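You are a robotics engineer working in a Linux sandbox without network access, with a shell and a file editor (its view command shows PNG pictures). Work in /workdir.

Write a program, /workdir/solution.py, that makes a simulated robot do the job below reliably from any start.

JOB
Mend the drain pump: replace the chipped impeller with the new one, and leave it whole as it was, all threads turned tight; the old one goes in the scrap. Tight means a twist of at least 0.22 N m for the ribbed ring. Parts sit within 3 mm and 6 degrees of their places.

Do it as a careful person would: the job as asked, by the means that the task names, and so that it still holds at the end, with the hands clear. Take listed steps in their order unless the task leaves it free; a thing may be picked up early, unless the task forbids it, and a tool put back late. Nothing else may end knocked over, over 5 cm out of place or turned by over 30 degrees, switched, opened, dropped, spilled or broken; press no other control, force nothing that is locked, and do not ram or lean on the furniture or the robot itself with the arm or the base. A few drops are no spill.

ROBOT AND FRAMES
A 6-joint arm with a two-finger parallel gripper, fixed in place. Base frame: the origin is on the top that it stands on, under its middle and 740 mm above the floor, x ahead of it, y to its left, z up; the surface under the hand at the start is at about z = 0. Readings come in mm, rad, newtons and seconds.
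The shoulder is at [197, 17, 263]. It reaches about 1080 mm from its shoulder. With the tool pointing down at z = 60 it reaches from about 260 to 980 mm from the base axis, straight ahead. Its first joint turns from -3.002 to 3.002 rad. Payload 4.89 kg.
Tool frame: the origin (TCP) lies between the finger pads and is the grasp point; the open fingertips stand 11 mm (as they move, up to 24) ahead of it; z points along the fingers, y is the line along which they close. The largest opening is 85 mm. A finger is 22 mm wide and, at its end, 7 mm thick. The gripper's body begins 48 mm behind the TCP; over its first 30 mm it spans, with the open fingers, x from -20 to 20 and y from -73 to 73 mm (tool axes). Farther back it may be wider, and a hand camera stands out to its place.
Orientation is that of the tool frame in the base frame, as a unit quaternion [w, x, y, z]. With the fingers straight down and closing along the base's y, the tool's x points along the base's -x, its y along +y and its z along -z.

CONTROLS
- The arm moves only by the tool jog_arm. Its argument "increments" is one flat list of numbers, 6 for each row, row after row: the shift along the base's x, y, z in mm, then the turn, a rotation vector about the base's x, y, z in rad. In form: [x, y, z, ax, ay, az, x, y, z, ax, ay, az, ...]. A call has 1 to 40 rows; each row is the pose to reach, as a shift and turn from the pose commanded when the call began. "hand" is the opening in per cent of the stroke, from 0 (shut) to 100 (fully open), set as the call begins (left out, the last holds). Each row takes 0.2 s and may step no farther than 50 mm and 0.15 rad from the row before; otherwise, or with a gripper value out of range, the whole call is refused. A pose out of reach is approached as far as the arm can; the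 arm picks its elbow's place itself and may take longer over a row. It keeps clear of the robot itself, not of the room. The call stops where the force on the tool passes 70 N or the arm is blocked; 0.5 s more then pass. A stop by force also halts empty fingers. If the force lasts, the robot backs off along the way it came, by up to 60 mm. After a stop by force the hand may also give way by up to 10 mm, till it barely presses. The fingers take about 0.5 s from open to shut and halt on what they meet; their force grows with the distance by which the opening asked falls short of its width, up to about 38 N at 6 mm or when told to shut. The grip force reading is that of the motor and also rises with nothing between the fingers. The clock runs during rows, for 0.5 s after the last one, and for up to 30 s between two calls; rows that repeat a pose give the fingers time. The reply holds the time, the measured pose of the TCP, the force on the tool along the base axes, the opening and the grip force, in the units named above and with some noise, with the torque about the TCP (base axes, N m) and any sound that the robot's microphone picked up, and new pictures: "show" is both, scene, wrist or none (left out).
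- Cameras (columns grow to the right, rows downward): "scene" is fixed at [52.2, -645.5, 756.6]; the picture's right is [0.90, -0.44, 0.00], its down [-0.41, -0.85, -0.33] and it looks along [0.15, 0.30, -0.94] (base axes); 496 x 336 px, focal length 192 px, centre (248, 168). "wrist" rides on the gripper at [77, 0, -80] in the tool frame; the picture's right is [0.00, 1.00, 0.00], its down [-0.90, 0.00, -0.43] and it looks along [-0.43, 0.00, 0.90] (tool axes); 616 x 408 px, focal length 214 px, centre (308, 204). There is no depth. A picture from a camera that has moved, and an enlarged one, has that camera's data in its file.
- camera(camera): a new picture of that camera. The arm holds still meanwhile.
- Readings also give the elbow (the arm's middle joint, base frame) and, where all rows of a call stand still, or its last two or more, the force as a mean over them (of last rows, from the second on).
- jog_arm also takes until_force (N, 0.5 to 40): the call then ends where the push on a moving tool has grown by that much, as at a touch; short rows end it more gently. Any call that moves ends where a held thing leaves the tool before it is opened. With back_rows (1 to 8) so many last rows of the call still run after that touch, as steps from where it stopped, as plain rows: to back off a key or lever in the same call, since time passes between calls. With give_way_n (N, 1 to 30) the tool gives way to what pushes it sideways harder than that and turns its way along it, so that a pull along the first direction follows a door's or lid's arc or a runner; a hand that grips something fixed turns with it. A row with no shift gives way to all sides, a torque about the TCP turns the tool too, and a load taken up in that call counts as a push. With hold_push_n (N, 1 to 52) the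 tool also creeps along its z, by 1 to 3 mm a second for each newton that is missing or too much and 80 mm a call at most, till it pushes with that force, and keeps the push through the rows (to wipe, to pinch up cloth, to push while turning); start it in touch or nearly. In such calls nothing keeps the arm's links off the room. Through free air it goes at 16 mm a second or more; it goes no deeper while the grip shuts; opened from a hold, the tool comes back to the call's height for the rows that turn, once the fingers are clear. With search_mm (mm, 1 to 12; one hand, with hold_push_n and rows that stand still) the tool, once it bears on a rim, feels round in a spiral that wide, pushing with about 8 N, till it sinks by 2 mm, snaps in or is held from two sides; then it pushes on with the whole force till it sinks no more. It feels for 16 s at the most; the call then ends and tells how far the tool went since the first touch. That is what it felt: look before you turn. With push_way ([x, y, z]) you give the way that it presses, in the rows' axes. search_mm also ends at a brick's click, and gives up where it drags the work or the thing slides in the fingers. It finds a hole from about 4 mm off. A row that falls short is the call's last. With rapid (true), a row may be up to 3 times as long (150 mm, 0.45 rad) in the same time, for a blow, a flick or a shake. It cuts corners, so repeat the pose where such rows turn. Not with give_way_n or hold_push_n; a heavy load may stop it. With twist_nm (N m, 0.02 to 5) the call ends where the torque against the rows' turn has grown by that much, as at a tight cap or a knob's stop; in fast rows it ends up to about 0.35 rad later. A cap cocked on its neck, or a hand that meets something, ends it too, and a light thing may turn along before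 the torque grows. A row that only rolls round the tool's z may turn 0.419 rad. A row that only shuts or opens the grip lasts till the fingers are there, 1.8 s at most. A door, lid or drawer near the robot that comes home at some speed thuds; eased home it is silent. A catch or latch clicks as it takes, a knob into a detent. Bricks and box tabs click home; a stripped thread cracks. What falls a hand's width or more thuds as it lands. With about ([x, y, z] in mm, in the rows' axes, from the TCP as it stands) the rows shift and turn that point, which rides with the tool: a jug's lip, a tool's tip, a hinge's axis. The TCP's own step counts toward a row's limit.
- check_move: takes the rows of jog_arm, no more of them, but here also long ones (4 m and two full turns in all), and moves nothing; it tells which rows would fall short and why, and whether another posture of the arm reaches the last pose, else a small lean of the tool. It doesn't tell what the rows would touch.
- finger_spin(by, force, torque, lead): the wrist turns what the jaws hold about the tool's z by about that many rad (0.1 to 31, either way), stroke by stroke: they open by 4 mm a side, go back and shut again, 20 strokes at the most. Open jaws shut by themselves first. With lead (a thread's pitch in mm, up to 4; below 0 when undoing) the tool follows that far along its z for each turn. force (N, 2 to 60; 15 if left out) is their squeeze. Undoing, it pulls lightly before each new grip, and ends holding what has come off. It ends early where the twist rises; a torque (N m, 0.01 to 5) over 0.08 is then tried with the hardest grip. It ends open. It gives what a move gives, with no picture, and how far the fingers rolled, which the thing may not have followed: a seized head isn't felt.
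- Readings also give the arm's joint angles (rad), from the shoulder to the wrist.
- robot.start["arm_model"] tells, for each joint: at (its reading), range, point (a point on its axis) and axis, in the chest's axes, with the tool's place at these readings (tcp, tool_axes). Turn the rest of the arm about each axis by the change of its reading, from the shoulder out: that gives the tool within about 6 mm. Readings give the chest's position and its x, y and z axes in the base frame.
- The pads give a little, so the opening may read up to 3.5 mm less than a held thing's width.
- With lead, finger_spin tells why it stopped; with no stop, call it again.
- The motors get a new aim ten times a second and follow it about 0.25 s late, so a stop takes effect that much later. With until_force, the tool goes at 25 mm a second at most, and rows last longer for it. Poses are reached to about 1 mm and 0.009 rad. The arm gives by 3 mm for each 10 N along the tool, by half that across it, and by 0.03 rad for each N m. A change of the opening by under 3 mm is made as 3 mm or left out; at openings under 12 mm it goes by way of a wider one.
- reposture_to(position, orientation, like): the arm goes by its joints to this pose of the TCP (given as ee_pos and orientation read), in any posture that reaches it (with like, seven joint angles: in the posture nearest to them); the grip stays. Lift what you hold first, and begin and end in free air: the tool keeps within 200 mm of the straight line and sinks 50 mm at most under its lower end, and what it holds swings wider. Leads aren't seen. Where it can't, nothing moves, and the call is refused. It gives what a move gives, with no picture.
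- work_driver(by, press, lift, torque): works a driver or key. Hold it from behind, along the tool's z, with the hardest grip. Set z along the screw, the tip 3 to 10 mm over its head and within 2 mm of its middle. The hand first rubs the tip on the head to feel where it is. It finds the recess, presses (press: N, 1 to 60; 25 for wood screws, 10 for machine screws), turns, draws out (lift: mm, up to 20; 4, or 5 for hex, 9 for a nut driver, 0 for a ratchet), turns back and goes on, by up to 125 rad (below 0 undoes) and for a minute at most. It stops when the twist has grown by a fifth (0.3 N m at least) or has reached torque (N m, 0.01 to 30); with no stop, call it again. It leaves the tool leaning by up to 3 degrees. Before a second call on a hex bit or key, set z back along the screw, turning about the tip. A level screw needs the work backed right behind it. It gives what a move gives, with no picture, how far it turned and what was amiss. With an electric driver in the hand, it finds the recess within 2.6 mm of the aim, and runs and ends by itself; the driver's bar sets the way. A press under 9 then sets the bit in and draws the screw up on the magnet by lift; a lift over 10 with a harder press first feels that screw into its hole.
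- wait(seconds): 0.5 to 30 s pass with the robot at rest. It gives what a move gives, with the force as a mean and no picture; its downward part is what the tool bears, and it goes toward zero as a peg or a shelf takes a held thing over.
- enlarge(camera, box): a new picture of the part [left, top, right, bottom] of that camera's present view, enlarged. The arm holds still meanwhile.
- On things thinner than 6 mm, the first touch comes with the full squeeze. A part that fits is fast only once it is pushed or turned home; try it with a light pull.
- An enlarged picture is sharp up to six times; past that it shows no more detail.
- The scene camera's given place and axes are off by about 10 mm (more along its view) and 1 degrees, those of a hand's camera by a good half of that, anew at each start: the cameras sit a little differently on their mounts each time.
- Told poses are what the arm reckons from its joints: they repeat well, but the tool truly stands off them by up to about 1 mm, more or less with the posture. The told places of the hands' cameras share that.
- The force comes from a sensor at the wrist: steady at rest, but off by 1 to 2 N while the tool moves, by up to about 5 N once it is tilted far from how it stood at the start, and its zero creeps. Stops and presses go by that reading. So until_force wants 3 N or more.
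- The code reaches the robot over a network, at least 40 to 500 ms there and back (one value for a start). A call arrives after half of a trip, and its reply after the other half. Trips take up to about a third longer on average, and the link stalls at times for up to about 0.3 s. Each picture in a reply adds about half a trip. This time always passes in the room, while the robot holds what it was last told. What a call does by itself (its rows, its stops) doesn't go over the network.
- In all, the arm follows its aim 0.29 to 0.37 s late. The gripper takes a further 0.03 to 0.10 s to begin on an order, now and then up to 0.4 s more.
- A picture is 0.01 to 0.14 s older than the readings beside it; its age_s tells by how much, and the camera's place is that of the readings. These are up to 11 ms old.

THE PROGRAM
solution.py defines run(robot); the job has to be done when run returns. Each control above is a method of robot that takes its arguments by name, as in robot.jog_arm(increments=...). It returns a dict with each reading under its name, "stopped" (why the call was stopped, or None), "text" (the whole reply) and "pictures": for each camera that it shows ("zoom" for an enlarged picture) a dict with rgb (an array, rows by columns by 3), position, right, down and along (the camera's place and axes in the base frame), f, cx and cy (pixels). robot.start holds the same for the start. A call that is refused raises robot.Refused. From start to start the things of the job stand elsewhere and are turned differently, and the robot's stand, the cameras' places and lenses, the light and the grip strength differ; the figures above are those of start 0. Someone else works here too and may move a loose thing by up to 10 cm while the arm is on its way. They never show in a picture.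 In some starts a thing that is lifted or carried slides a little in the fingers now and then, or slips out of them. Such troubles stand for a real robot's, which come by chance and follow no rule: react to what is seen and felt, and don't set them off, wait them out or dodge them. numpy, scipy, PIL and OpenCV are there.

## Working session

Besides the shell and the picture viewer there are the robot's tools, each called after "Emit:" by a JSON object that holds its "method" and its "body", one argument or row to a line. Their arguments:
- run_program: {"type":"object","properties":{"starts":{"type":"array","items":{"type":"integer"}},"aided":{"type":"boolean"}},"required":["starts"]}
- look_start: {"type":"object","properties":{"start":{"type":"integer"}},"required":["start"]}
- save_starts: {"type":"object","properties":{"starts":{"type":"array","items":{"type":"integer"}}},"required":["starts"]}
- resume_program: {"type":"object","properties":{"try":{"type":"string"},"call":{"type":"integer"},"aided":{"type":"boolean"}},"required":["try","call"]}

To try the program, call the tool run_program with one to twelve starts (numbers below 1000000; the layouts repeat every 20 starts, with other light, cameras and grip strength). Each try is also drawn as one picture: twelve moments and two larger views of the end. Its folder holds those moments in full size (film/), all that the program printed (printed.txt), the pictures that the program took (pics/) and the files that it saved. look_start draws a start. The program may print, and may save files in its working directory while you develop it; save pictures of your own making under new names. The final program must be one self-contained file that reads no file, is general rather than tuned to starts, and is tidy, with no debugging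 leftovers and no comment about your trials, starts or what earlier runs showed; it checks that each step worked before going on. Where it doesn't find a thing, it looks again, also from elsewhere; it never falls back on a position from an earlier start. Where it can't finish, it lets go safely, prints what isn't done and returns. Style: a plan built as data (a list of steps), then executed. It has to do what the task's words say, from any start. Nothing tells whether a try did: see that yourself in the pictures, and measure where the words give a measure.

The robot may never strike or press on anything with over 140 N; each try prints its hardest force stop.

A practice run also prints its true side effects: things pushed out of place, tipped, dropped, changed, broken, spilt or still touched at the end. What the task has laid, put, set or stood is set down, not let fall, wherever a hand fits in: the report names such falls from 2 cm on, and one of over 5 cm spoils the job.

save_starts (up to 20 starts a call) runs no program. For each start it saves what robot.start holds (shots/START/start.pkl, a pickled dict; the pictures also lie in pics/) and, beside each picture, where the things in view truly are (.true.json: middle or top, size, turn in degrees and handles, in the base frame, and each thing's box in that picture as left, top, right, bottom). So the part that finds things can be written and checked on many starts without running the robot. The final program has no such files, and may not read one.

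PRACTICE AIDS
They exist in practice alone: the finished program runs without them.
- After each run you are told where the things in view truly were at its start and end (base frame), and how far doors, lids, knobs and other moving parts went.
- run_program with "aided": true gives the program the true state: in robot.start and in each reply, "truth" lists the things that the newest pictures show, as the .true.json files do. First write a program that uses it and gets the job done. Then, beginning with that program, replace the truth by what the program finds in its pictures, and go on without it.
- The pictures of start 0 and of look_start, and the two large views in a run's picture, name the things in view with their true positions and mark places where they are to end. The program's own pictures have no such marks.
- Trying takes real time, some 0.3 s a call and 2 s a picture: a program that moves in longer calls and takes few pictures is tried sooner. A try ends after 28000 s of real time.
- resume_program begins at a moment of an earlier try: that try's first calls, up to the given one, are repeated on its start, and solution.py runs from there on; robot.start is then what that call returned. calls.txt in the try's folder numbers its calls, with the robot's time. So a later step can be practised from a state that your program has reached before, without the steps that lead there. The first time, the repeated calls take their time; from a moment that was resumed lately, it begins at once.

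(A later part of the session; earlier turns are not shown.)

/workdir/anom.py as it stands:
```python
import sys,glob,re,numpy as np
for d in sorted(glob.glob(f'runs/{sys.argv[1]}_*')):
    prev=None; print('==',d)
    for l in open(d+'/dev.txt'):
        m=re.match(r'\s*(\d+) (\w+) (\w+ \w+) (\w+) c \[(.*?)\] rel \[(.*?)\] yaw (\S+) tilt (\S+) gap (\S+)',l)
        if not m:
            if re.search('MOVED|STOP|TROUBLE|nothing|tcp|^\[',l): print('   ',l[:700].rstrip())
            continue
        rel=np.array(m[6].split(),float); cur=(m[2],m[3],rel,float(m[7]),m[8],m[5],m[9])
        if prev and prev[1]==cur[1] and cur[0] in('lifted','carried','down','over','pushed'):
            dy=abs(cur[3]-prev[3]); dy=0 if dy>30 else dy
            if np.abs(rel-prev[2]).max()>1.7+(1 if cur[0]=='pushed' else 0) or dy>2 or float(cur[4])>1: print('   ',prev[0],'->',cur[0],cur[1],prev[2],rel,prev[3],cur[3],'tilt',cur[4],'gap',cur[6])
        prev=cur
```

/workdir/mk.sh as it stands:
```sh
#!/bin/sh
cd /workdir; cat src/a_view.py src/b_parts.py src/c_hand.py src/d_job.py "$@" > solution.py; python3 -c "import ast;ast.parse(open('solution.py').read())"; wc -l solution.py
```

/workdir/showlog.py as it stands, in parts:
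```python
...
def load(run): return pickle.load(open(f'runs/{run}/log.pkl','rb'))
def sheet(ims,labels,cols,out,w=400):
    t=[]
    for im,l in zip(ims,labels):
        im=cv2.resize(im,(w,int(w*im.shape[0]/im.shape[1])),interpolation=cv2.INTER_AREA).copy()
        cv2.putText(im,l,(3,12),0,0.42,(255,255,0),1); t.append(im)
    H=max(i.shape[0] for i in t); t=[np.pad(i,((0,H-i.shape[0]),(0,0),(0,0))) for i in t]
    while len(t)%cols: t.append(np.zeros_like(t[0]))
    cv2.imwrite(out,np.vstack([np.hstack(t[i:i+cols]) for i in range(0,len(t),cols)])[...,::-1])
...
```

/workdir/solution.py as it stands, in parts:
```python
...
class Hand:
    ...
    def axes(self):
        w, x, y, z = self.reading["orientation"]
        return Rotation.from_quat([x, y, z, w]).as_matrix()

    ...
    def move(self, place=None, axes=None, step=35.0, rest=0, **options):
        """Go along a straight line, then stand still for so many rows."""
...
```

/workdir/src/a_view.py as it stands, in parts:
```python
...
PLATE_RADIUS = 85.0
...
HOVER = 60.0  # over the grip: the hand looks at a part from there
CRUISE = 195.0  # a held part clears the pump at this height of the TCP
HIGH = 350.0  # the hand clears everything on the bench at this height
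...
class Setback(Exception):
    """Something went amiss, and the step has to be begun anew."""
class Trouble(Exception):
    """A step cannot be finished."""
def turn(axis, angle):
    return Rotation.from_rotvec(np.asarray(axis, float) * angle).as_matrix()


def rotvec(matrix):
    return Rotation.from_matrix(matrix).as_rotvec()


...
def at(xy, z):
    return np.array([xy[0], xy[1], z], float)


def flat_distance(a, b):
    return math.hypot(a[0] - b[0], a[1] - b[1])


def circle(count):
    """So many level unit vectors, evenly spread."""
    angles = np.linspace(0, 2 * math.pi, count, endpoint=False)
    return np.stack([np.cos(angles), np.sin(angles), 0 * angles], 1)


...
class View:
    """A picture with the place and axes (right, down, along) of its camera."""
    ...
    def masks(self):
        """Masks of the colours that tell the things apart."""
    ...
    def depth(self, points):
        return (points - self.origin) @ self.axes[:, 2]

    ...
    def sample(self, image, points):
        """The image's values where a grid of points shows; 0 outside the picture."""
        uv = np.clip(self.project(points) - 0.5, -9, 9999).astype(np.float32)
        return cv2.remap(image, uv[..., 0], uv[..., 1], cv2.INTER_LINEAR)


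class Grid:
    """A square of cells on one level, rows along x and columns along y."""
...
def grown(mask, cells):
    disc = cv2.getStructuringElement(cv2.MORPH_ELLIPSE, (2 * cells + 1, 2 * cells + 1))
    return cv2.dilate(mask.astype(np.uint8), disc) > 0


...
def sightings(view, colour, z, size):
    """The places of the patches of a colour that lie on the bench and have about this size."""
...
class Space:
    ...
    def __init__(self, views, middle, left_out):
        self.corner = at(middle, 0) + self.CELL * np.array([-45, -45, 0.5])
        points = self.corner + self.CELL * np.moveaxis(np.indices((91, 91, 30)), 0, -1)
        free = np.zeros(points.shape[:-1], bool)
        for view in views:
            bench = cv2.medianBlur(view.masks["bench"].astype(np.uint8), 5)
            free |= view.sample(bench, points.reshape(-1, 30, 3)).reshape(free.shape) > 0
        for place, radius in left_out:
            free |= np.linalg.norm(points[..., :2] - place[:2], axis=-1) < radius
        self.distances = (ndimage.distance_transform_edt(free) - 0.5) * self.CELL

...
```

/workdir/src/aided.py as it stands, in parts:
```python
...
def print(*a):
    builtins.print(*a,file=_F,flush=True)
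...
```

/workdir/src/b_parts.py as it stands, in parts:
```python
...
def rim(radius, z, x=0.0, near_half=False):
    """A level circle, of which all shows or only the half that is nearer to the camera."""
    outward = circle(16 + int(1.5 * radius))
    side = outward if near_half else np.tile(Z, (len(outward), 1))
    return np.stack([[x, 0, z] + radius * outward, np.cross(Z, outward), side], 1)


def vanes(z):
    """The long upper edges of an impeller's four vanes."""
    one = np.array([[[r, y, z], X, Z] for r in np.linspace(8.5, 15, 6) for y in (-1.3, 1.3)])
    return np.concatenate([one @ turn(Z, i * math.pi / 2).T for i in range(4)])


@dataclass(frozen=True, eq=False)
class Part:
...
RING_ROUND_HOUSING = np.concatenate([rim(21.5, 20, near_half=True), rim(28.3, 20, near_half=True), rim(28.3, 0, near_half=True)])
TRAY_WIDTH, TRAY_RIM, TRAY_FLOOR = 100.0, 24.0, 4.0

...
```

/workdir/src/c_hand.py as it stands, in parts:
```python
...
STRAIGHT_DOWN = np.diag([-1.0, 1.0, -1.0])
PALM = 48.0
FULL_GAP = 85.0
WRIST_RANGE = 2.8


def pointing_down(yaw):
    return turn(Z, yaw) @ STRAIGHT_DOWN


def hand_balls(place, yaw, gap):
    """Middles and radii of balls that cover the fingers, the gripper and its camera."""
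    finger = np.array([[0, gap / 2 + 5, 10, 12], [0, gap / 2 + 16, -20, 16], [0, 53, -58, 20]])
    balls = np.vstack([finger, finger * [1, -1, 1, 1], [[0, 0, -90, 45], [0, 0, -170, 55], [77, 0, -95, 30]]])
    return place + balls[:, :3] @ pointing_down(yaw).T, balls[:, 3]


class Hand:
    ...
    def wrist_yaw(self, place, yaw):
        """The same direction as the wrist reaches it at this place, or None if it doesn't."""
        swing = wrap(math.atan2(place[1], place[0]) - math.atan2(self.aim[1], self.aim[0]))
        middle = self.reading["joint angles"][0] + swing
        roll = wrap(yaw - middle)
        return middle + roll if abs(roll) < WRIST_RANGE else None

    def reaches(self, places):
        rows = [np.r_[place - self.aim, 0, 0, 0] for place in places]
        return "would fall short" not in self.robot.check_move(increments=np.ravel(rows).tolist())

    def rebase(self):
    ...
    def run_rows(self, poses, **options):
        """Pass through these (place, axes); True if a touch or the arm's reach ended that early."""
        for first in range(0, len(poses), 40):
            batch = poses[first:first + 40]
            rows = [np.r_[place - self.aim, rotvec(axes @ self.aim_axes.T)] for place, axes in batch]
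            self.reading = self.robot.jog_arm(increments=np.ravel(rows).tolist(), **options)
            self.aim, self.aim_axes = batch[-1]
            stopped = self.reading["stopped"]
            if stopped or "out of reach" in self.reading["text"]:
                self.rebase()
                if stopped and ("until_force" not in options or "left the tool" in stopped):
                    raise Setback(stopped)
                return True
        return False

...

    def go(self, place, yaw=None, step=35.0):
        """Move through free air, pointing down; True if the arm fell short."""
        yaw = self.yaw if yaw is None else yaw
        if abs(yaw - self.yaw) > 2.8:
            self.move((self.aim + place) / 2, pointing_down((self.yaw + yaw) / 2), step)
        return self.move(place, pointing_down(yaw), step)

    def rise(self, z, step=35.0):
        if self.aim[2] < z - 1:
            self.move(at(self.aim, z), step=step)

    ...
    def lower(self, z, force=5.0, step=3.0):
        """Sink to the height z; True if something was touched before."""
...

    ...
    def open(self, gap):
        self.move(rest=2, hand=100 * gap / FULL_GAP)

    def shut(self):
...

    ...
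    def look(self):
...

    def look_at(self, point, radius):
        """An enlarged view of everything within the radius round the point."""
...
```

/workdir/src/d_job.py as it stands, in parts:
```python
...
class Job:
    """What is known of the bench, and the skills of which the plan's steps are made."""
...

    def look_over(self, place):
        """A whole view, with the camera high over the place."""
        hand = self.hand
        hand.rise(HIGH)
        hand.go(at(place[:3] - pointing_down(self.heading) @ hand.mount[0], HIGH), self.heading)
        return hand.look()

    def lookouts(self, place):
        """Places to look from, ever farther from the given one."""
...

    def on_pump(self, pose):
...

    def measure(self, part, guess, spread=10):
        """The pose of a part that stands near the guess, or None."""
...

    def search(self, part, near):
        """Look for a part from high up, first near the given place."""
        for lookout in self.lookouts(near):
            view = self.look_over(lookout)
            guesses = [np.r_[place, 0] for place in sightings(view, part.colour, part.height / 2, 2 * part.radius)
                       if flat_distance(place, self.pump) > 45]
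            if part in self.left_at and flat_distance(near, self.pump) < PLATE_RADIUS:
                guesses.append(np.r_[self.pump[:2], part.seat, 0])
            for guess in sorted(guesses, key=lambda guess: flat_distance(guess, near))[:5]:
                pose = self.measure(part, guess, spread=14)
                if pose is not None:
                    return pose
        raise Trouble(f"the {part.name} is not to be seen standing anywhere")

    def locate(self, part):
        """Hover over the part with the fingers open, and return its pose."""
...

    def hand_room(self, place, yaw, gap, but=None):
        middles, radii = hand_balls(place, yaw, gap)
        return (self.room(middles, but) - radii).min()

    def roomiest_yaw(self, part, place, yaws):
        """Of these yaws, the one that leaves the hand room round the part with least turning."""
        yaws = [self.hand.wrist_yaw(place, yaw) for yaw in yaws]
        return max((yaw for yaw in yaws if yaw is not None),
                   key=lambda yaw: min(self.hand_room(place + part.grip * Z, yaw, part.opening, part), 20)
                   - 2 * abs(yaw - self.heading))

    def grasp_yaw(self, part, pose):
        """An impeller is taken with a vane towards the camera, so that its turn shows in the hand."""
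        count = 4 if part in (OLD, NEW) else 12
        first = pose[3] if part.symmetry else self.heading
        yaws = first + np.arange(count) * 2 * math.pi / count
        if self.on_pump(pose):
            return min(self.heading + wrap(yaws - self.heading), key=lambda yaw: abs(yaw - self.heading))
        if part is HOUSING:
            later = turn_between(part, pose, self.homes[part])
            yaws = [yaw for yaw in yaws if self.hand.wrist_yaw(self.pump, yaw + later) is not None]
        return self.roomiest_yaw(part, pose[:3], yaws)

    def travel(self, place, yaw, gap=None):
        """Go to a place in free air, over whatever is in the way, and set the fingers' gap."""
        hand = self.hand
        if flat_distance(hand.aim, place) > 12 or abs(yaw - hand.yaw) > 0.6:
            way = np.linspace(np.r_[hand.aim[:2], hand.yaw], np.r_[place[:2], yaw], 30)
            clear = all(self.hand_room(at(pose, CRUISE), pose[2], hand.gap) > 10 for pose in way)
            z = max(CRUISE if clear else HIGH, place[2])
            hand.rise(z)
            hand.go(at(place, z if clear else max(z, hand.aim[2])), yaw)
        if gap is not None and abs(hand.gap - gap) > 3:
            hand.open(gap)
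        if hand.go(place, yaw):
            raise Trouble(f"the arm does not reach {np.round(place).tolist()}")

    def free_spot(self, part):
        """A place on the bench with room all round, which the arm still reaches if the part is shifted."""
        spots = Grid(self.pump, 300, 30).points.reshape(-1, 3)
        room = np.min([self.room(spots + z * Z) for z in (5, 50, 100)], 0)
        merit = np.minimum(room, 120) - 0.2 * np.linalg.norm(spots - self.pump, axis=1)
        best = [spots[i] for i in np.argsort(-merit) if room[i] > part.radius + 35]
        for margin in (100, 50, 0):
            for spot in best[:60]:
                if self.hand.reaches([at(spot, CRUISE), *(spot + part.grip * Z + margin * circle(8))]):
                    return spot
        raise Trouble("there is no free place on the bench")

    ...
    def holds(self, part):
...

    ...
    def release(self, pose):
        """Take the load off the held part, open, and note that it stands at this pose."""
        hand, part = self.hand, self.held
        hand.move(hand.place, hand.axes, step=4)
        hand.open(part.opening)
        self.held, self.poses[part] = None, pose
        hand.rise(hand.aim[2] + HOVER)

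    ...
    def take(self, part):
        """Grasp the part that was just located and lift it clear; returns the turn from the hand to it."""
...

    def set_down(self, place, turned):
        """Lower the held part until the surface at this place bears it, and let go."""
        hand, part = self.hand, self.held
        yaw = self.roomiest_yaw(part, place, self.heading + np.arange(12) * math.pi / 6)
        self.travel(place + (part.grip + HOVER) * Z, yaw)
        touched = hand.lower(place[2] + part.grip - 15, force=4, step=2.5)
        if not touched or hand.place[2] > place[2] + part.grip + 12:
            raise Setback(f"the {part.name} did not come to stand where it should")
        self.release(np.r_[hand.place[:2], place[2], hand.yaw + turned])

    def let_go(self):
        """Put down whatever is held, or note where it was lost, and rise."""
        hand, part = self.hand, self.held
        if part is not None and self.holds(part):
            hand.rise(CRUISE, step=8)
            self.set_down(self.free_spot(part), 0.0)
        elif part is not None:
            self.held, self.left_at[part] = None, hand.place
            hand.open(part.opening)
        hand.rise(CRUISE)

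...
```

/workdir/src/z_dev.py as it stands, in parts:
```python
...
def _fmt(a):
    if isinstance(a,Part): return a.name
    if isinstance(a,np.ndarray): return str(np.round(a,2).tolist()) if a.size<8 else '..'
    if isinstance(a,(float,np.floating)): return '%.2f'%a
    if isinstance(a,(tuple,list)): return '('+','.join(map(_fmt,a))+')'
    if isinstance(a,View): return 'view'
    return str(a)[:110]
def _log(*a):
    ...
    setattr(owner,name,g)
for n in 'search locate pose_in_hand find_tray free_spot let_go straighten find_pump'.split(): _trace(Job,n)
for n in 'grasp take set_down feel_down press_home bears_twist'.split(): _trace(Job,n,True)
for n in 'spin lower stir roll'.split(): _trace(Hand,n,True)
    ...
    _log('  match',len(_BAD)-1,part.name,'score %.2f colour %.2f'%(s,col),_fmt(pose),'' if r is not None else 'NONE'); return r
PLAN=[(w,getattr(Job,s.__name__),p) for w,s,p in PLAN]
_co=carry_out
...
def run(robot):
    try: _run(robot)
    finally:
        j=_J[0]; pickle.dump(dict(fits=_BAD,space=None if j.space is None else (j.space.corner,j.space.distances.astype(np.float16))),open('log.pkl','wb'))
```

View /workdir/spc.png

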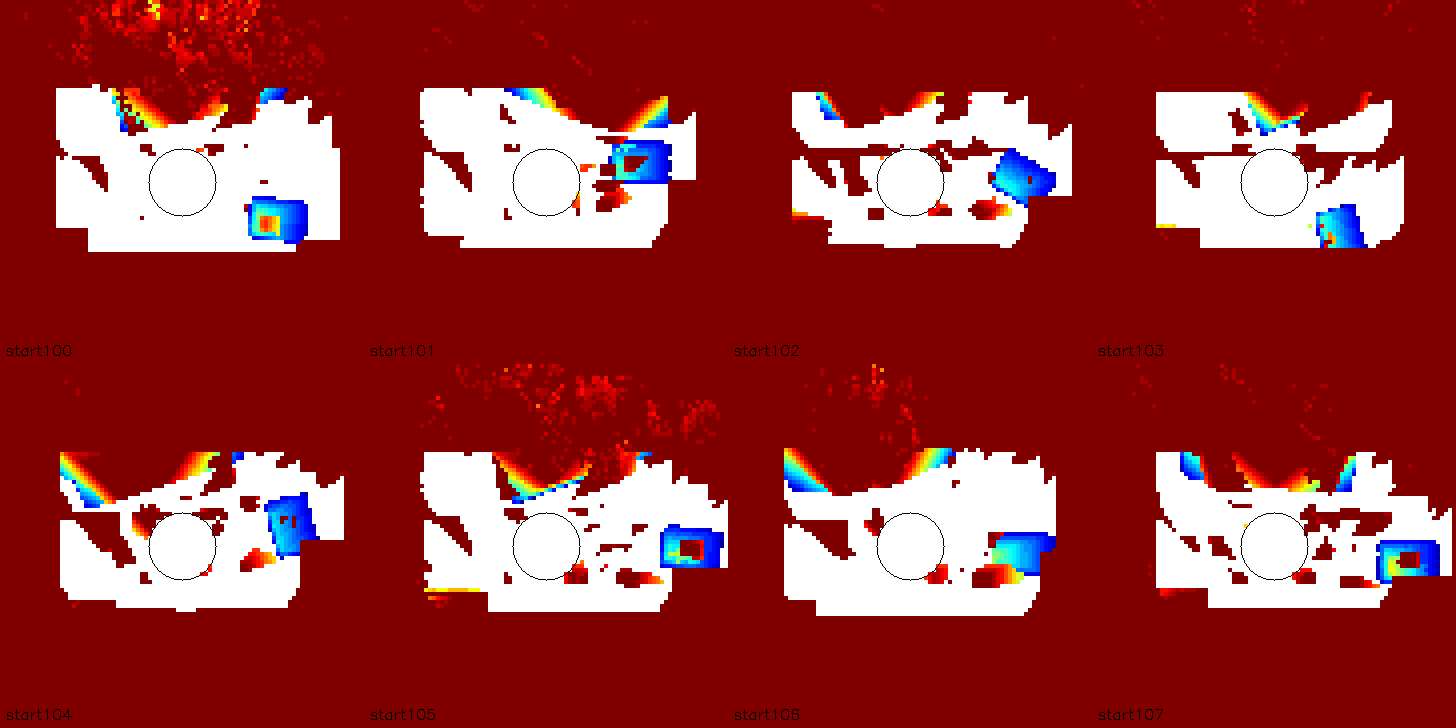

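```bash
cd /workdir && python3 -c "
import json;d=json.load(open('shots/0/pics/000_wrist.true.json'));print(json.dumps(d)[:1500])"; ls runs/021_start101 runs/021_start101/pics | head -30 | paste -s; grep -n "left the tool\|'new" runs/021_start101/calls.txt | head; sed -n 150,160p runs/021_start101/calls.txt | cut -c1-200; grep -n -i "tilt\|lean\|tipped" src/aided.py anom.py | head
```

```text
{"time_s": 0.0, "things": [{"name": "new impeller", "centre": [295.0, -825.0, 12.0], "size": [32.0, 32.0, 24.0], "yaw": -141.0, "tilt": 0, "foot_top_z": [0.0, 24.0], "box": [186, 150, 202, 164]}, {"name": "pump housing", "centre": [255.0, -600.0, 111.0], "size": [49.0, 49.0, 66.0], "yaw": -90.0, "tilt": 0, "foot_top_z": [78.0, 144.0], "box": [280, 132, 306, 161]}, {"name": "ribbed ring", "centre": [255.0, -600.0, 76.0], "size": [58.0, 58.0, 20.0], "yaw": -90.0, "tilt": 0, "foot_top_z": [66.0, 86.0], "box": [278, 127, 310, 161]}, {"name": "scrap", "top": [161.0, -838.0, 4.0], "size": [134.0, 94.0], "yaw": -97.0}, {"name": "drain pump leaflet", "centre": [516.0, -635.0, 133.0], "size": [420.0, 193.0, 265.0], "yaw": -78.0, "tilt": 0, "foot_top_z": [0.0, 265.0], "box": [178, 192, 410, 370]}]}
runs/021_start101:	calls.txt	dev.txt	film	film.png	log.pkl	pics	printed.txt	solution.py		runs/021_start101/pics:	000_scene.json	000_scene.png	000_wrist.json	000_wrist.png	002_wrist.json	002_wrist.png	005_wrist.json	005_wrist.png	006_zoom.json	006_zoom.png	008_zoom.json	008_zoom.png	012_zoom.json	012_zoom.png	014_zoom.json	014_zoom.png	019_zoom.json	019_zoom.png	021_zoom.json
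150 302.1 s enlarge
151 302.9 s enlarge
152 304.6 s jog_arm
153 307.0 s jog_arm
154 307.2 s enlarge
155 309.9 s jog_arm
156 311.3 s jog_arm
157 311.7 s camera
158 312.1 s enlarge
159 312.8 s enlarge
160 315.1 s jog_arm
src/aided.py:17:        print('%5.0f'%h.reading['time'],label,name,'seen' if seen else 'UNSEEN','c',np.round(c,1),'rel',np.round(h.axes.T@(c-h.place),1),'yaw',t['yaw'],'tilt',t.get('tilt'),'gap',h.gap)
anom.py:5:        m=re.match(r'\s*(\d+) (\w+) (\w+ \w+) (\w+) c \[(.*?)\] rel \[(.*?)\] yaw (\S+) tilt (\S+) gap (\S+)',l)
anom.py:12:            if np.abs(rel-prev[2]).max()>1.7+(1 if cur[0]=='pushed' else 0) or dy>2 or float(cur[4])>1: print('   ',prev[0],'->',cur[0],cur[1],prev[2],rel,prev[3],cur[3],'tilt',cur[4],'gap',cur[6])
```

```bash
cd /workdir && python3 -c "
import pickle,showlog
L=pickle.load(open('runs/021_start101/log.pkl','rb'))['fits']
ids=[12,13,27,29,33,8,3,4]
showlog.sheet([L[i][0]['rgb'] for i in ids],[str(i) for i in ids],4,'/tmp/s.png',w=380)"
```

```text
(no output)
```

View /tmp/s.png

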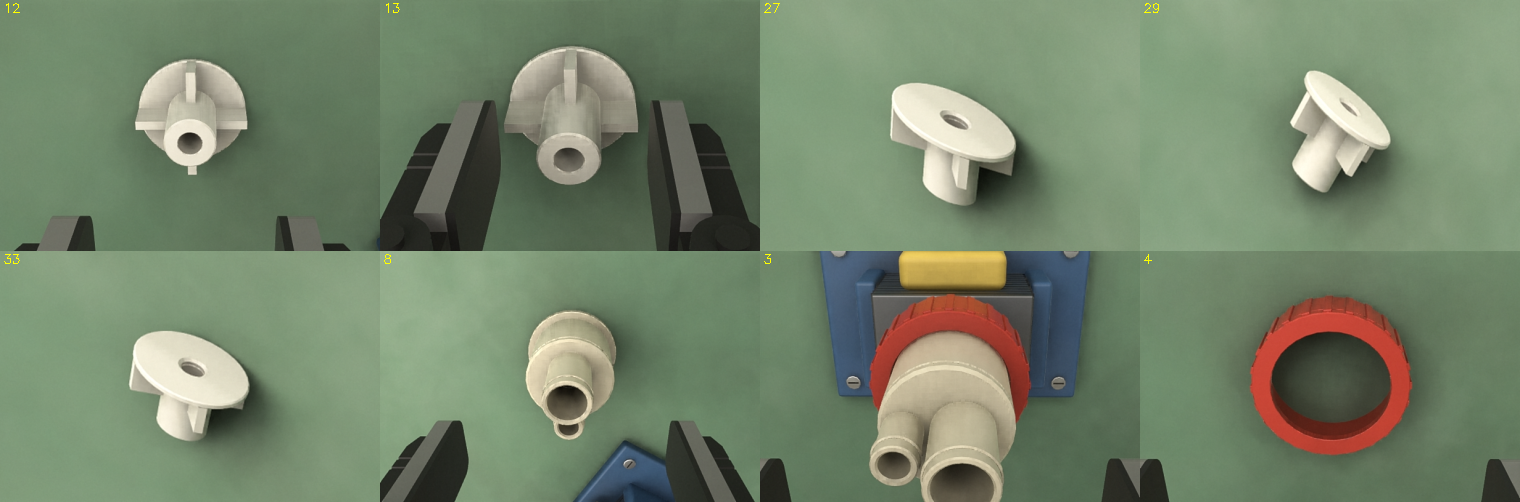

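```bash
cd /workdir && git init -q 2>/dev/null; mkdir -p bak && cp -r src bak/src_v1 && python3 - <<'E'
import re
p='src/b_parts.py'; s=open(p).read()
old=s[s.index('@dataclass(frozen=True, eq=False)'):s.index('TRAY_WIDTH, TRAY_RIM')]
new='''def cylinder(radius, bottom, top, x=0.0):
    return np.concatenate([[x, 0, z] + radius * circle(20) for z in (bottom, top)])


@dataclass(frozen=True, eq=False)
class Part:
    name: str
    colour: str
    edges: np.ndarray
    solids: list  # the corners of each convex piece
    radius: float
    height: float
    symmetry: float  # the turn after which it looks the same; 0 if it is round
    width: float  # between the shut fingers
    opening: float  # of the fingers that go round it
    grip: float  # the TCP's height over its underside
    waist: float  # the point of its axis by which it is taken when it has fallen over
    seat: float  # its underside's height in the finished pump
    rest: float  # the height to which it sinks on the pump under a light push
    bore: tuple = ()  # the circles that narrow the hole through it


def impeller(name, colour, vane_top):
    blade = np.array([[x, y, z] for x in (-15.7, 15.7) for y in (-1.3, 1.3) for z in (0, vane_top)])
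    return Part(name, colour,
                edges=np.concatenate([rim(6.9, 24), rim(3.2, 24), rim(15.8, 1, near_half=True), vanes(vane_top)]),
                solids=[cylinder(16, 0, 2), cylinder(7, 0, 24), blade, blade[:, [1, 0, 2]]],
                radius=16, height=24, symmetry=math.pi / 2, width=14, opening=35, grip=37.8, waist=6,
                seat=84, rest=96)


OLD = impeller("chipped impeller", "orange", vane_top=8.5)
NEW = impeller("new impeller", "pale", vane_top=12.5)
HOUSING = Part("housing", "pale",
               edges=np.concatenate([rim(7.9, 66, 5), rim(10, 66, 5), rim(4.4, 56, -13.2), rim(6.4, 56, -13.2),
                                     rim(21, 36, near_half=True), rim(24.5, 2, near_half=True)]),
               solids=[cylinder(24.5, 0, 3), cylinder(21, 0, 36), cylinder(10, 36, 66, 5),
                       cylinder(6.4, 36, 56, -13.2)],
               radius=24.5, height=66, symmetry=2 * math.pi, width=42, opening=70, grip=41, waist=22,
               seat=78, rest=78)
RING = Part("ring", "red",
            edges=np.concatenate([rim(21.5, 20), rim(28.3, 20), rim(28.3, 0, near_half=True)]),
            solids=[cylinder(28.5, 0, 20)],
            bore=(cylinder(21.5, 20, 20), cylinder(21.5, 17, 17), cylinder(25, 0, 0)),
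            radius=29, height=20, symmetry=0, width=57, opening=78, grip=30, waist=10, seat=66, rest=72)
RING_ROUND_HOUSING = np.concatenate([rim(radius, z, near_half=True)
                                     for radius, z in [(21.5, 20), (28.3, 20), (28.3, 0)]])
'''
s=s.replace(old,new)
s+='''

class Outline:
    """What one view shows of a part's colour round a point, laid out on the level of that point."""

    def __init__(self, view, part, middle):
        self.part, self.eye = part, view.origin
        self.grid = Grid(middle, 2.2 * max(part.radius, part.height / 2), part.radius / 28)
        self.colour, bench = (view.sample(view.masks[name].astype(np.float32), self.grid.points)
                              for name in (part.colour, "bench"))
        self.evidence = cv2.GaussianBlur(1.4 * self.colour - 0.6 * bench - 0.4, (0, 0), 1.0)

    def cover(self, middle, axes):
        """The cells that the part would cover if it lay there with these axes."""
        def filled(corners):
            rays = middle + (corners - self.part.height / 2 * Z) @ axes.T - self.eye
            first = self.grid.points[0, 0] - self.eye
            cells = (rays * first[2] / rays[:, 2:] - first)[:, 1::-1] / self.grid.cell
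            blank = np.zeros(self.colour.shape, np.uint8)
            return cv2.fillConvexPoly(blank, cv2.convexHull(np.int32(16 * cells)), 1, shift=4) > 0

        cover = np.any([filled(solid) for solid in self.part.solids], 0)
        return cover & ~np.all([filled(ring) for ring in self.part.bore], 0) if self.part.bore else cover

    def overlap(self, middle, axes):
        cover = self.cover(middle, axes)
        return self.colour[cover].sum() / max(cover.sum() + self.colour[grown(cover, 8) & ~cover].sum(), 1)


def fit_outline(views, part, near):
    """(overlap, middle, axes) of a part that lies any way up, from its outline in several views."""
    cells = at(near, 0) + 4.0 * (np.moveaxis(np.indices((27, 27, 36)), 0, -1).reshape(-1, 36, 3) - [13, 13, -2])
    shown = [view.sample(cv2.GaussianBlur(view.masks[part.colour].astype(np.float32), (0, 0),
                                          0.8 * part.radius * view.f / view.depth(near)), cells) for view in views]
    centre = cells.reshape(-1, 3)[np.argmax(np.prod(shown, 0))]
    outlines = [Outline(view, part, centre) for view in views]

    def placed(move, axes):
        return centre + move[:3], Rotation.from_rotvec(move[3:] / part.radius).as_matrix() @ axes

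    def misfit(move, axes):
        lie = placed(move, axes)
        return -sum(outline.evidence[outline.cover(*lie)].sum() for outline in outlines)

    def refined(move, axes, reach, tries):
        simplex = move + reach * np.vstack([np.zeros(6), np.eye(6)])
        fit = minimize(misfit, move, (axes,), "Nelder-Mead", options={"initial_simplex": simplex, "maxfev": tries})
        return fit.fun, fit.x, axes

    fits = [refined(np.zeros(6), axes, 6, 80) for axes in Rotation.create_group("I").as_matrix()]
    for kept in (8, 3):
        fits = [refined(move, axes, 3, 300) for _, move, axes in sorted(fits, key=lambda fit: fit[0])[:kept]]
    lie = placed(*min(fits, key=lambda fit: fit[0])[1:])
    return np.median([outline.overlap(*lie) for outline in outlines]), *lie
'''
open(p,'w').write(s)
p='src/a_view.py'; s=open(p).read()
s=s.replace('''        self.distances = (ndimage''','''        for level in range(1, 30):  # nothing floats
            free[..., level] |= ndimage.minimum_filter(free[..., level - 1], 3)
        self.distances = (ndimage''')
open(p,'w').write(s)
E
./mk.sh; cat > ol.py <<'E'
import pickle,time,sys,numpy as np,cv2,showlog
from solution import *
def draw(views,part,mid,axes):
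    ims=[]
    for v in views:
        o=Outline(v,part,mid); im=(np.clip(v.sample(v.rgb,o.grid.points),0,1)*255).astype(np.uint8)
        im=cv2.resize(im,None,fx=2,fy=2); 
        for m,c in ((o.colour>0.5,(0,255,255)),(o.cover(mid,axes),(255,0,255))):
            cs,_=cv2.findContours(cv2.resize(m.astype(np.uint8),None,fx=2,fy=2,interpolation=0),cv2.RETR_LIST,cv2.CHAIN_APPROX_NONE); cv2.drawContours(im,cs,-1,c,1)
        ims.append(im)
    return ims
if __name__=='__main__':
    L=pickle.load(open('runs/021_start101/log.pkl','rb'))['fits']; ims=[]
    for ids,part,near in (([27,29,33],NEW,[40,-580,0]),([22,26,28,30],HOUSING,[210,-455,0]),([22,26,28,30],NEW,[210,-455,0])):
        views=[View(*L[i][:3]) for i in ids]; t=time.time()
        s,m,a=fit_outline(views,part,np.array(near,float)); print(round(s,2),m.round(1),a[:,2].round(2),np.degrees(np.arccos(a[2,2])).round(1),round(time.time()-t,1))
        ims+=draw(views,part,m,a)
    showlog.sheet(ims,['']*len(ims),6,'/tmp/s.png',w=240)
E
python3 ol.py
```

```text
1052 solution.py
0.92 [  32.8 -588.5   11.8] [ 0.78 -0.55 -0.3 ] 107.4 2.2
0.79 [ 201.5 -451.    31.3] [ 0.01 -0.01  1.  ] 1.0 3.3
0.65 [ 203.9 -448.2    0.5] [-0.25 -0.44  0.86] 30.6 2.7
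```

View /tmp/s.png

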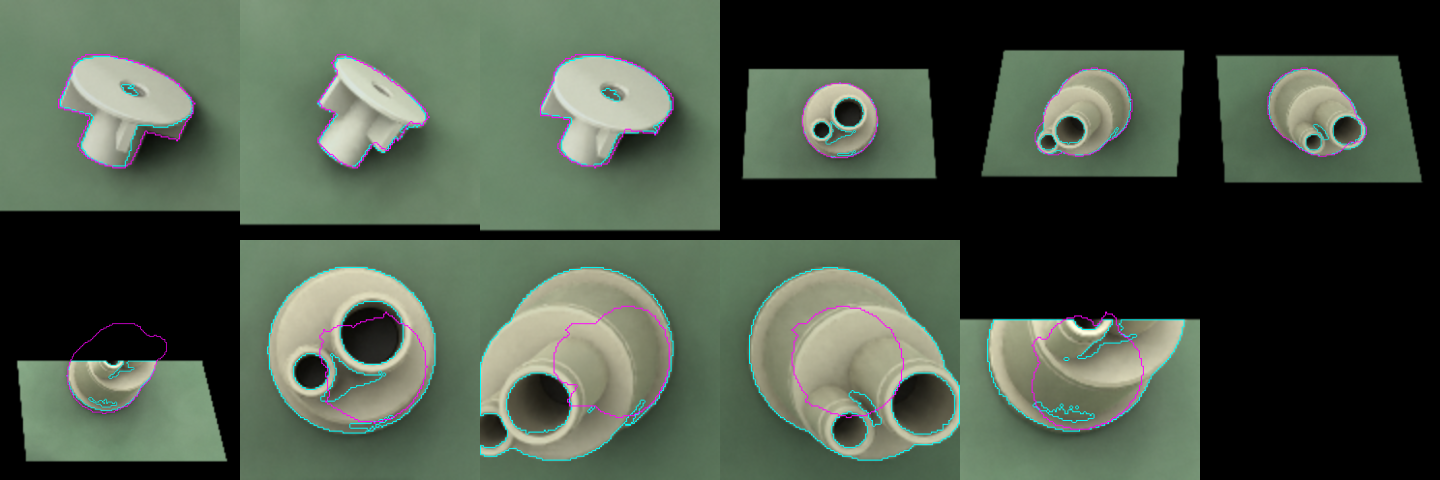

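```bash
cd /workdir && python3 - <<'E'
def sub(p,pairs):
    s=open(p).read()
    for a,b in pairs:
        assert s.count(a)==1,(p,a,s.count(a))
        s=s.replace(a,b)
    open(p,'w').write(s)
sub('src/b_parts.py',[('''        self.evidence = cv2.GaussianBlur(1.4 * self.colour - 0.6 * bench - 0.4, (0, 0), 1.0)
''','''        if not part.bore:
            self.colour = np.maximum(self.colour, ndimage.binary_fill_holes(self.colour > 0.5))
        self.evidence = cv2.GaussianBlur(1.4 * self.colour - 0.6 * np.minimum(bench, 1 - self.colour) - 0.4, (0, 0), 1)
'''),('grown(cover, 8)','grown(cover, 15)')])
sub('src/c_hand.py',[
('''WRIST_RANGE = 2.8
''','''WRIST_RANGE = 2.8
LEANS = np.radians([-30, 0, 25, 50])  # that keep the hand and its camera off the bench
'''),
('''def pointing_down(yaw):
    return turn(Z, yaw) @ STRAIGHT_DOWN
''','''def pointing_down(yaw, lean=0.0):
    """The tool's axes; a positive lean raises the side that has the camera."""
    return turn(Z, yaw) @ STRAIGHT_DOWN @ turn(Y, lean)


def fingertips(gap):
    """How far the fingers' ends stand ahead of the TCP."""
    return 24 - 13 * (gap / FULL_GAP) ** 2
'''),
('''def hand_balls(place, yaw, gap):
    """Middles and radii of balls that cover the fingers, the gripper and its camera."""''','''def hand_balls(place, axes, gap):
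    """Middles and radii of balls that cover the fingers, the gripper, its camera and the wrist."""'''),
('''    balls = np.vstack([finger, finger * [1, -1, 1, 1], [[0, 0, -90, 45], [0, 0, -170, 55], [77, 0, -95, 30]]])
    return place + balls[:, :3] @ pointing_down(yaw).T, balls[:, 3]''','''    body = [[0, 0, -90, 45], [0, 0, -170, 55], [77, 0, -95, 30], [0, 0, -290, 120]]
    balls = np.vstack([finger, finger * [1, -1, 1, 1], body])
    return place + balls[:, :3] @ axes.T, balls[:, 3]'''),
('''    def reaches(self, places):
        rows = [np.r_[place - self.aim, 0, 0, 0] for place in places]
        return "would fall short" not in self.robot.check_move(increments=np.ravel(rows).tolist())
''','''    def increments(self, poses):
        return np.ravel([np.r_[place - self.aim, rotvec(axes @ self.aim_axes.T)] for place, axes in poses]).tolist()

    def reaches(self, places, yaw, lean=0.0):
        poses = [(self.aim, pointing_down((self.yaw + yaw) / 2))]
        poses += [(place, pointing_down(yaw, lean)) for place in places]
        return "would fall short" not in self.robot.check_move(increments=self.increments(poses))
'''),
('''            rows = [np.r_[place - self.aim, rotvec(axes @ self.aim_axes.T)] for place, axes in batch]
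            self.reading = self.robot.jog_arm(increments=np.ravel(rows).tolist(), **options)
''','''            self.reading = self.robot.jog_arm(increments=self.increments(batch), **options)
'''),
('''    def go(self, place, yaw=None, step=35.0):
        """Move through free air, pointing down; True if the arm fell short."""''','''    def go(self, place, yaw=None, lean=0.0):
        """Move through free air, pointing down; True if the arm fell short."""'''),
('''pointing_down((self.yaw + yaw) / 2), step)
        return self.move(place, pointing_down(yaw), step)''','''pointing_down((self.yaw + yaw) / 2))
        return self.move(place, pointing_down(yaw, lean))'''),
])
sub('src/d_job.py',[
('''    def look_over(self, place):
        """A whole view, with the camera high over the place."""
        hand = self.hand
        hand.rise(HIGH)
        hand.go(at(place[:3] - pointing_down(self.heading) @ hand.mount[0], HIGH), self.heading)
        return hand.look()
''','''    def go_over(self, place):
        """Bring the camera high over the place."""
        hand = self.hand
        hand.rise(HIGH)
        hand.go(at(place[:3] - pointing_down(self.heading) @ hand.mount[0], HIGH), self.heading)

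    def look_over(self, place):
        self.go_over(place)
        return self.hand.look()
'''),
('''    def search(self, part, near):
        """Look for a part from high up, first near the given place."""
        for lookout in self.lookouts(near):
            view = self.look_over(lookout)
            guesses = [np.r_[place, 0] for place in sightings(view, part.colour, part.height / 2, 2 * part.radius)
                       if flat_distance(place, self.pump) > 45]
            if part in self.left_at and flat_distance(near, self.pump) < PLATE_RADIUS:
                guesses.append(np.r_[self.pump[:2], part.seat, 0])
            for guess in sorted(guesses, key=lambda guess: flat_distance(guess, near))[:5]:
                pose = self.measure(part, guess, spread=14)
                if pose is not None:
                    return pose
        raise Trouble(f"the {part.name} is not to be seen standing anywhere")
''','''    def examine(self, part, near):
        """(middle, axis) of a part that lies any way up near this place, or None."""
        views = []
        for aside in [(0, 0, 0), (-50, 220, 0), (-190, 0, 0), (-50, -220, 0)]:
            self.go_over(near + turn(Z, self.heading) @ aside)
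            views.append(self.hand.look_at(at(near, 50), 110))
        overlap, middle, axes = fit_outline(views, part, near)
        return (middle, axes[:, 2]) if overlap > 0.6 and middle[2] > 5 else None

    def search(self, part, near):
        """Look for a part from high up, first near the given place; if it has fallen, stand it up."""
        taken = [pose for other, pose in self.poses.items() if other.colour == part.colour]
        examined = []
        for lookout in self.lookouts(near):
            places = sightings(self.look_over(lookout), part.colour, part.height / 2, 2 * part.radius)
            places = [place for place in places if flat_distance(place, self.pump) > 45]
            if part in self.left_at and flat_distance(near, self.pump) < PLATE_RADIUS:
                places.append(self.pump)
            places = [place for place in places if all(flat_distance(place, pose) > 25 for pose in taken)]
            places = sorted(places, key=lambda place: flat_distance(place, near))[:4]
            for place in places:
                pose = self.measure(part, np.r_[place[:2], part.seat * self.on_pump(place), 0], spread=14)
                if pose is not None:
                    return pose
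            for place in places if part in self.left_at else []:
                if all(flat_distance(place, before) > 30 for before in examined):
                    examined.append(place)
                    lie = self.examine(part, place)
                    if lie is not None:
                        return self.stand_up(part, *lie)
        raise Trouble(f"the {part.name} is not to be seen")
'''),
('''    def hand_room(self, place, yaw, gap, but=None):
        middles, radii = hand_balls(place, yaw, gap)
''','''    def hand_room(self, place, yaw, gap, but=None, lean=0.0):
        middles, radii = hand_balls(place, pointing_down(yaw, lean), gap)
'''),
('''    def roomiest_yaw(self, part, place, yaws):
        """Of these yaws, the one that leaves the hand room round the part with least turning."""
        yaws = [self.hand.wrist_yaw(place, yaw) for yaw in yaws]
        return max((yaw for yaw in yaws if yaw is not None),
                   key=lambda yaw: min(self.hand_room(place + part.grip * Z, yaw, part.opening, part), 20)
                   - 2 * abs(yaw - self.heading))
''','''    def roomiest(self, part, gap, options):
        """Of these (place, yaw, lean, cost), one that is reached and leaves the hand room with least turning."""
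        ranked = []
        for place, yaw, lean, cost in options:
            yaw = self.hand.wrist_yaw(place, yaw)
            if yaw is not None:
                room = min(self.hand_room(place, yaw, gap, part, lean), 20 + 40 * abs(lean))
                ranked.append((cost + 2 * abs(yaw - self.heading) + 40 * abs(lean) - room, place, yaw, lean))
        for _, place, yaw, lean in sorted(ranked, key=lambda option: option[0]):
            if self.hand.reaches([place + HOVER * Z, place], yaw, lean):
                return place, yaw, lean
        raise Trouble(f"the {part.name} is out of the arm's reach")
'''),
('''        return self.roomiest_yaw(part, pose[:3], yaws)

    def travel(self, place, yaw, gap=None):''','''        return self.roomiest(part, part.opening, [(pose[:3] + part.grip * Z, yaw, 0.0, 0) for yaw in yaws])[1]

    def travel(self, place, yaw, gap=None, lean=0.0):'''),
('''        if hand.go(place, yaw):
''','''        if hand.go(place, yaw, lean):
'''),
('''                if self.hand.reaches([at(spot, CRUISE), *(spot + part.grip * Z + margin * circle(8))]):''',
'''                if self.hand.reaches([at(spot, CRUISE), *(spot + part.grip * Z + margin * circle(8))], self.heading):'''),
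('''        hand.open(part.opening)
        self.held, self.poses[part] = None, pose
''','''        hand.open(min(max(part.opening, hand.gap + 20), FULL_GAP))
        self.held, self.poses[part] = None, pose
'''),
('''    def set_down(self, place, turned):
        """Lower the held part until the surface at this place bears it, and let go."""
        hand, part = self.hand, self.held
        yaw = self.roomiest_yaw(part, place, self.heading + np.arange(12) * math.pi / 6)
        self.travel(place + (part.grip + HOVER) * Z, yaw)
        touched = hand.lower(place[2] + part.grip - 15, force=4, step=2.5)
        if not touched or hand.place[2] > place[2] + part.grip + 12:
            raise Setback(f"the {part.name} did not come to stand where it should")
        self.release(np.r_[hand.place[:2], place[2], hand.yaw + turned])
''','''    def set_down(self, place, turned, lean=0.0):
        """Lower the held part until the surface at this place bears it, and let go."""
        hand, part = self.hand, self.held
        options = [(place + part.grip * Z, self.heading + i * math.pi / 6, lean, 0) for i in range(12)]
        grip, yaw, _ = self.roomiest(part, part.opening, options)
        self.travel(grip + HOVER * Z, yaw, lean=lean)
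        if not hand.lower(place[2] + 8, force=4, step=2.5) or hand.place[2] > grip[2] + 16:
            raise Setback(f"the {part.name} did not come to stand where it should")
        self.release(np.r_[(hand.place + 13 * hand.axes[:, 2])[:2], place[2], hand.yaw + turned])

    def stand_up(self, part, middle, axis):
        """Take a fallen part across its axis, swing it towards upright and set it down; returns its new pose."""
        hand, gap = self.hand, 2 * part.radius + 20
        waist = middle + (part.waist - part.height / 2) * axis

        def last_lean(yaw, lean):
            x, _, z = axis @ pointing_down(yaw)
            wanted = lean + math.atan2(x, -z)
            return np.clip(wanted, LEANS[0], LEANS[-1]), wanted

        options = []
        for yaw in math.atan2(axis[1], axis[0]) + np.arange(12) * math.pi / 6:
            for lean in LEANS if abs(axis @ pointing_down(yaw)[:, 1]) < 0.12 else []:
                ahead = pointing_down(yaw, lean)[:, 2]
                tips = waist + part.radius / 3 * ahead
                tips[2] = max(tips[2], 1.5 + 11 * abs(math.sin(lean)))
                options.append((tips - fingertips(2 * part.radius) * ahead, yaw, lean,
                                12 * abs(np.subtract(*last_lean(yaw, lean)))))
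        grip, yaw, lean = self.roomiest(part, gap, options)
        self.travel(grip + HOVER * Z, yaw, gap, lean)
        if hand.lower(grip[2], force=4):
            hand.rise(hand.place[2] + 2)
        hand.shut()
        if hand.gap < EMPTY:
            hand.open(gap)
            raise Setback(f"the fingers missed the fallen {part.name}")
        self.held = part
        hand.rise(hand.aim[2] + HOVER, step=8)
        hand.rise(CRUISE)
        self.set_down(self.free_spot(part), 0.0, last_lean(yaw, lean)[0])
        return self.poses[part]
'''),
('''        if part is not None and self.holds(part):
            hand.rise(CRUISE, step=8)''','''        if part is not None and hand.gap > EMPTY:
            hand.rise(CRUISE, step=8)'''),
])
sub('src/c_hand.py',[('''FULL_GAP = 85.0
''','''FULL_GAP = 85.0
EMPTY = 5.0  # shut fingers hold nothing below this gap
''')])
sub('src/z_dev.py',[("'search locate pose_in_hand","'search examine roomiest locate pose_in_hand"),("'grasp take set_down","'grasp take stand_up set_down"),
("PLAN=[(w,","""_OUT=[]
_fo=fit_outline
def fit_outline(views,part,near):
    r=_fo(views,part,near); _OUT.append(([(v.picture,_J[0].hand.mount_error,v.tint) for v in views],part.name,near,r))
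    _log('  outline',len(_OUT)-1,part.name,'overlap %.2f'%r[0],_fmt(r[1]),'tilt %.0f'%np.degrees(np.arccos(r[2][2,2])),'towards %.0f'%np.degrees(math.atan2(r[2][1,2],r[2][0,2]))); return r
PLAN=[(w,"""),("dict(fits=_BAD,","dict(fits=_BAD,outlines=_OUT,"),
("if isinstance(a,(tuple,list)): return","if isinstance(a,list) and len(a)>5: return '..'\n    if isinstance(a,(tuple,list)): return")])
E
cat > src/y_lay.py <<'E'


# dev: lay each part on its side, then let the program stand it up
def _lay(job,part):
    hand=job.hand
    for rep in range(2):
        job.locate(part); job.take(part); spot=job.free_spot(part)
        job.travel(spot+80*Z,-math.pi,lean=1.2); 
        hand.move(at(spot,45 if part is not HOUSING else 55),step=8)
        if part is RING and rep==1: hand.move(at(spot,120),step=20)
        hand.open(80); job.held=None; job.left_at[part]=hand.place; hand.rise(200); hand.go(hand.aim)
        job.locate(part)
Job.lay=_lay; _lay.__name__='lay'
PLAN=PLAN[:4]+[("lay",_lay,(p,)) for p in (RING,HOUSING,NEW)]+PLAN[4:]
E
./mk.sh src/y_lay.py src/z_dev.py
```

```text
1193 solution.py
```

Emit:
{"method": "run_program", "body": {
  "starts": [101]
}}

```text
start 101: the program ran to its end; ended at 677 s after 372 calls; force stops 0; side effects: none; picture: runs/022_start101/film.png
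truly, at the start (base frame, mm): new impeller middle [198.0, -656.0, 12.0], turned 72.0 degrees; pump housing middle [305.0, -550.0, 111.0], turned -90.0 degrees; ribbed ring middle [305.0, -550.0, 76.0], turned -90.0 degrees; scrap top [353.0, -783.0, 4.0], turned -91.0 degrees
truly, at the end (base frame, mm): new impeller middle [198.0, -656.0, 12.0], turned 72.0 degrees; pump housing middle [198.0, -409.0, 21.0], turned -69.0 degrees; ribbed ring middle [530.0, -369.0, 10.0], turned -30.0 degrees; chipped impeller middle [305.0, -550.0, 96.0], turned -90.0 degrees; scrap top [353.0, -783.0, 4.0], turned -91.0 degrees
Setback: stopped in row 12: the held thing left the tool; the commanded pose is now the measured one
Could not lay: the housing does not show from close by
Not done: lay; lay; pull the chipped impeller off and put it in the scrap; push the new impeller on; put the housing back; put the ring back; turn the ring tight; take the hand away
```

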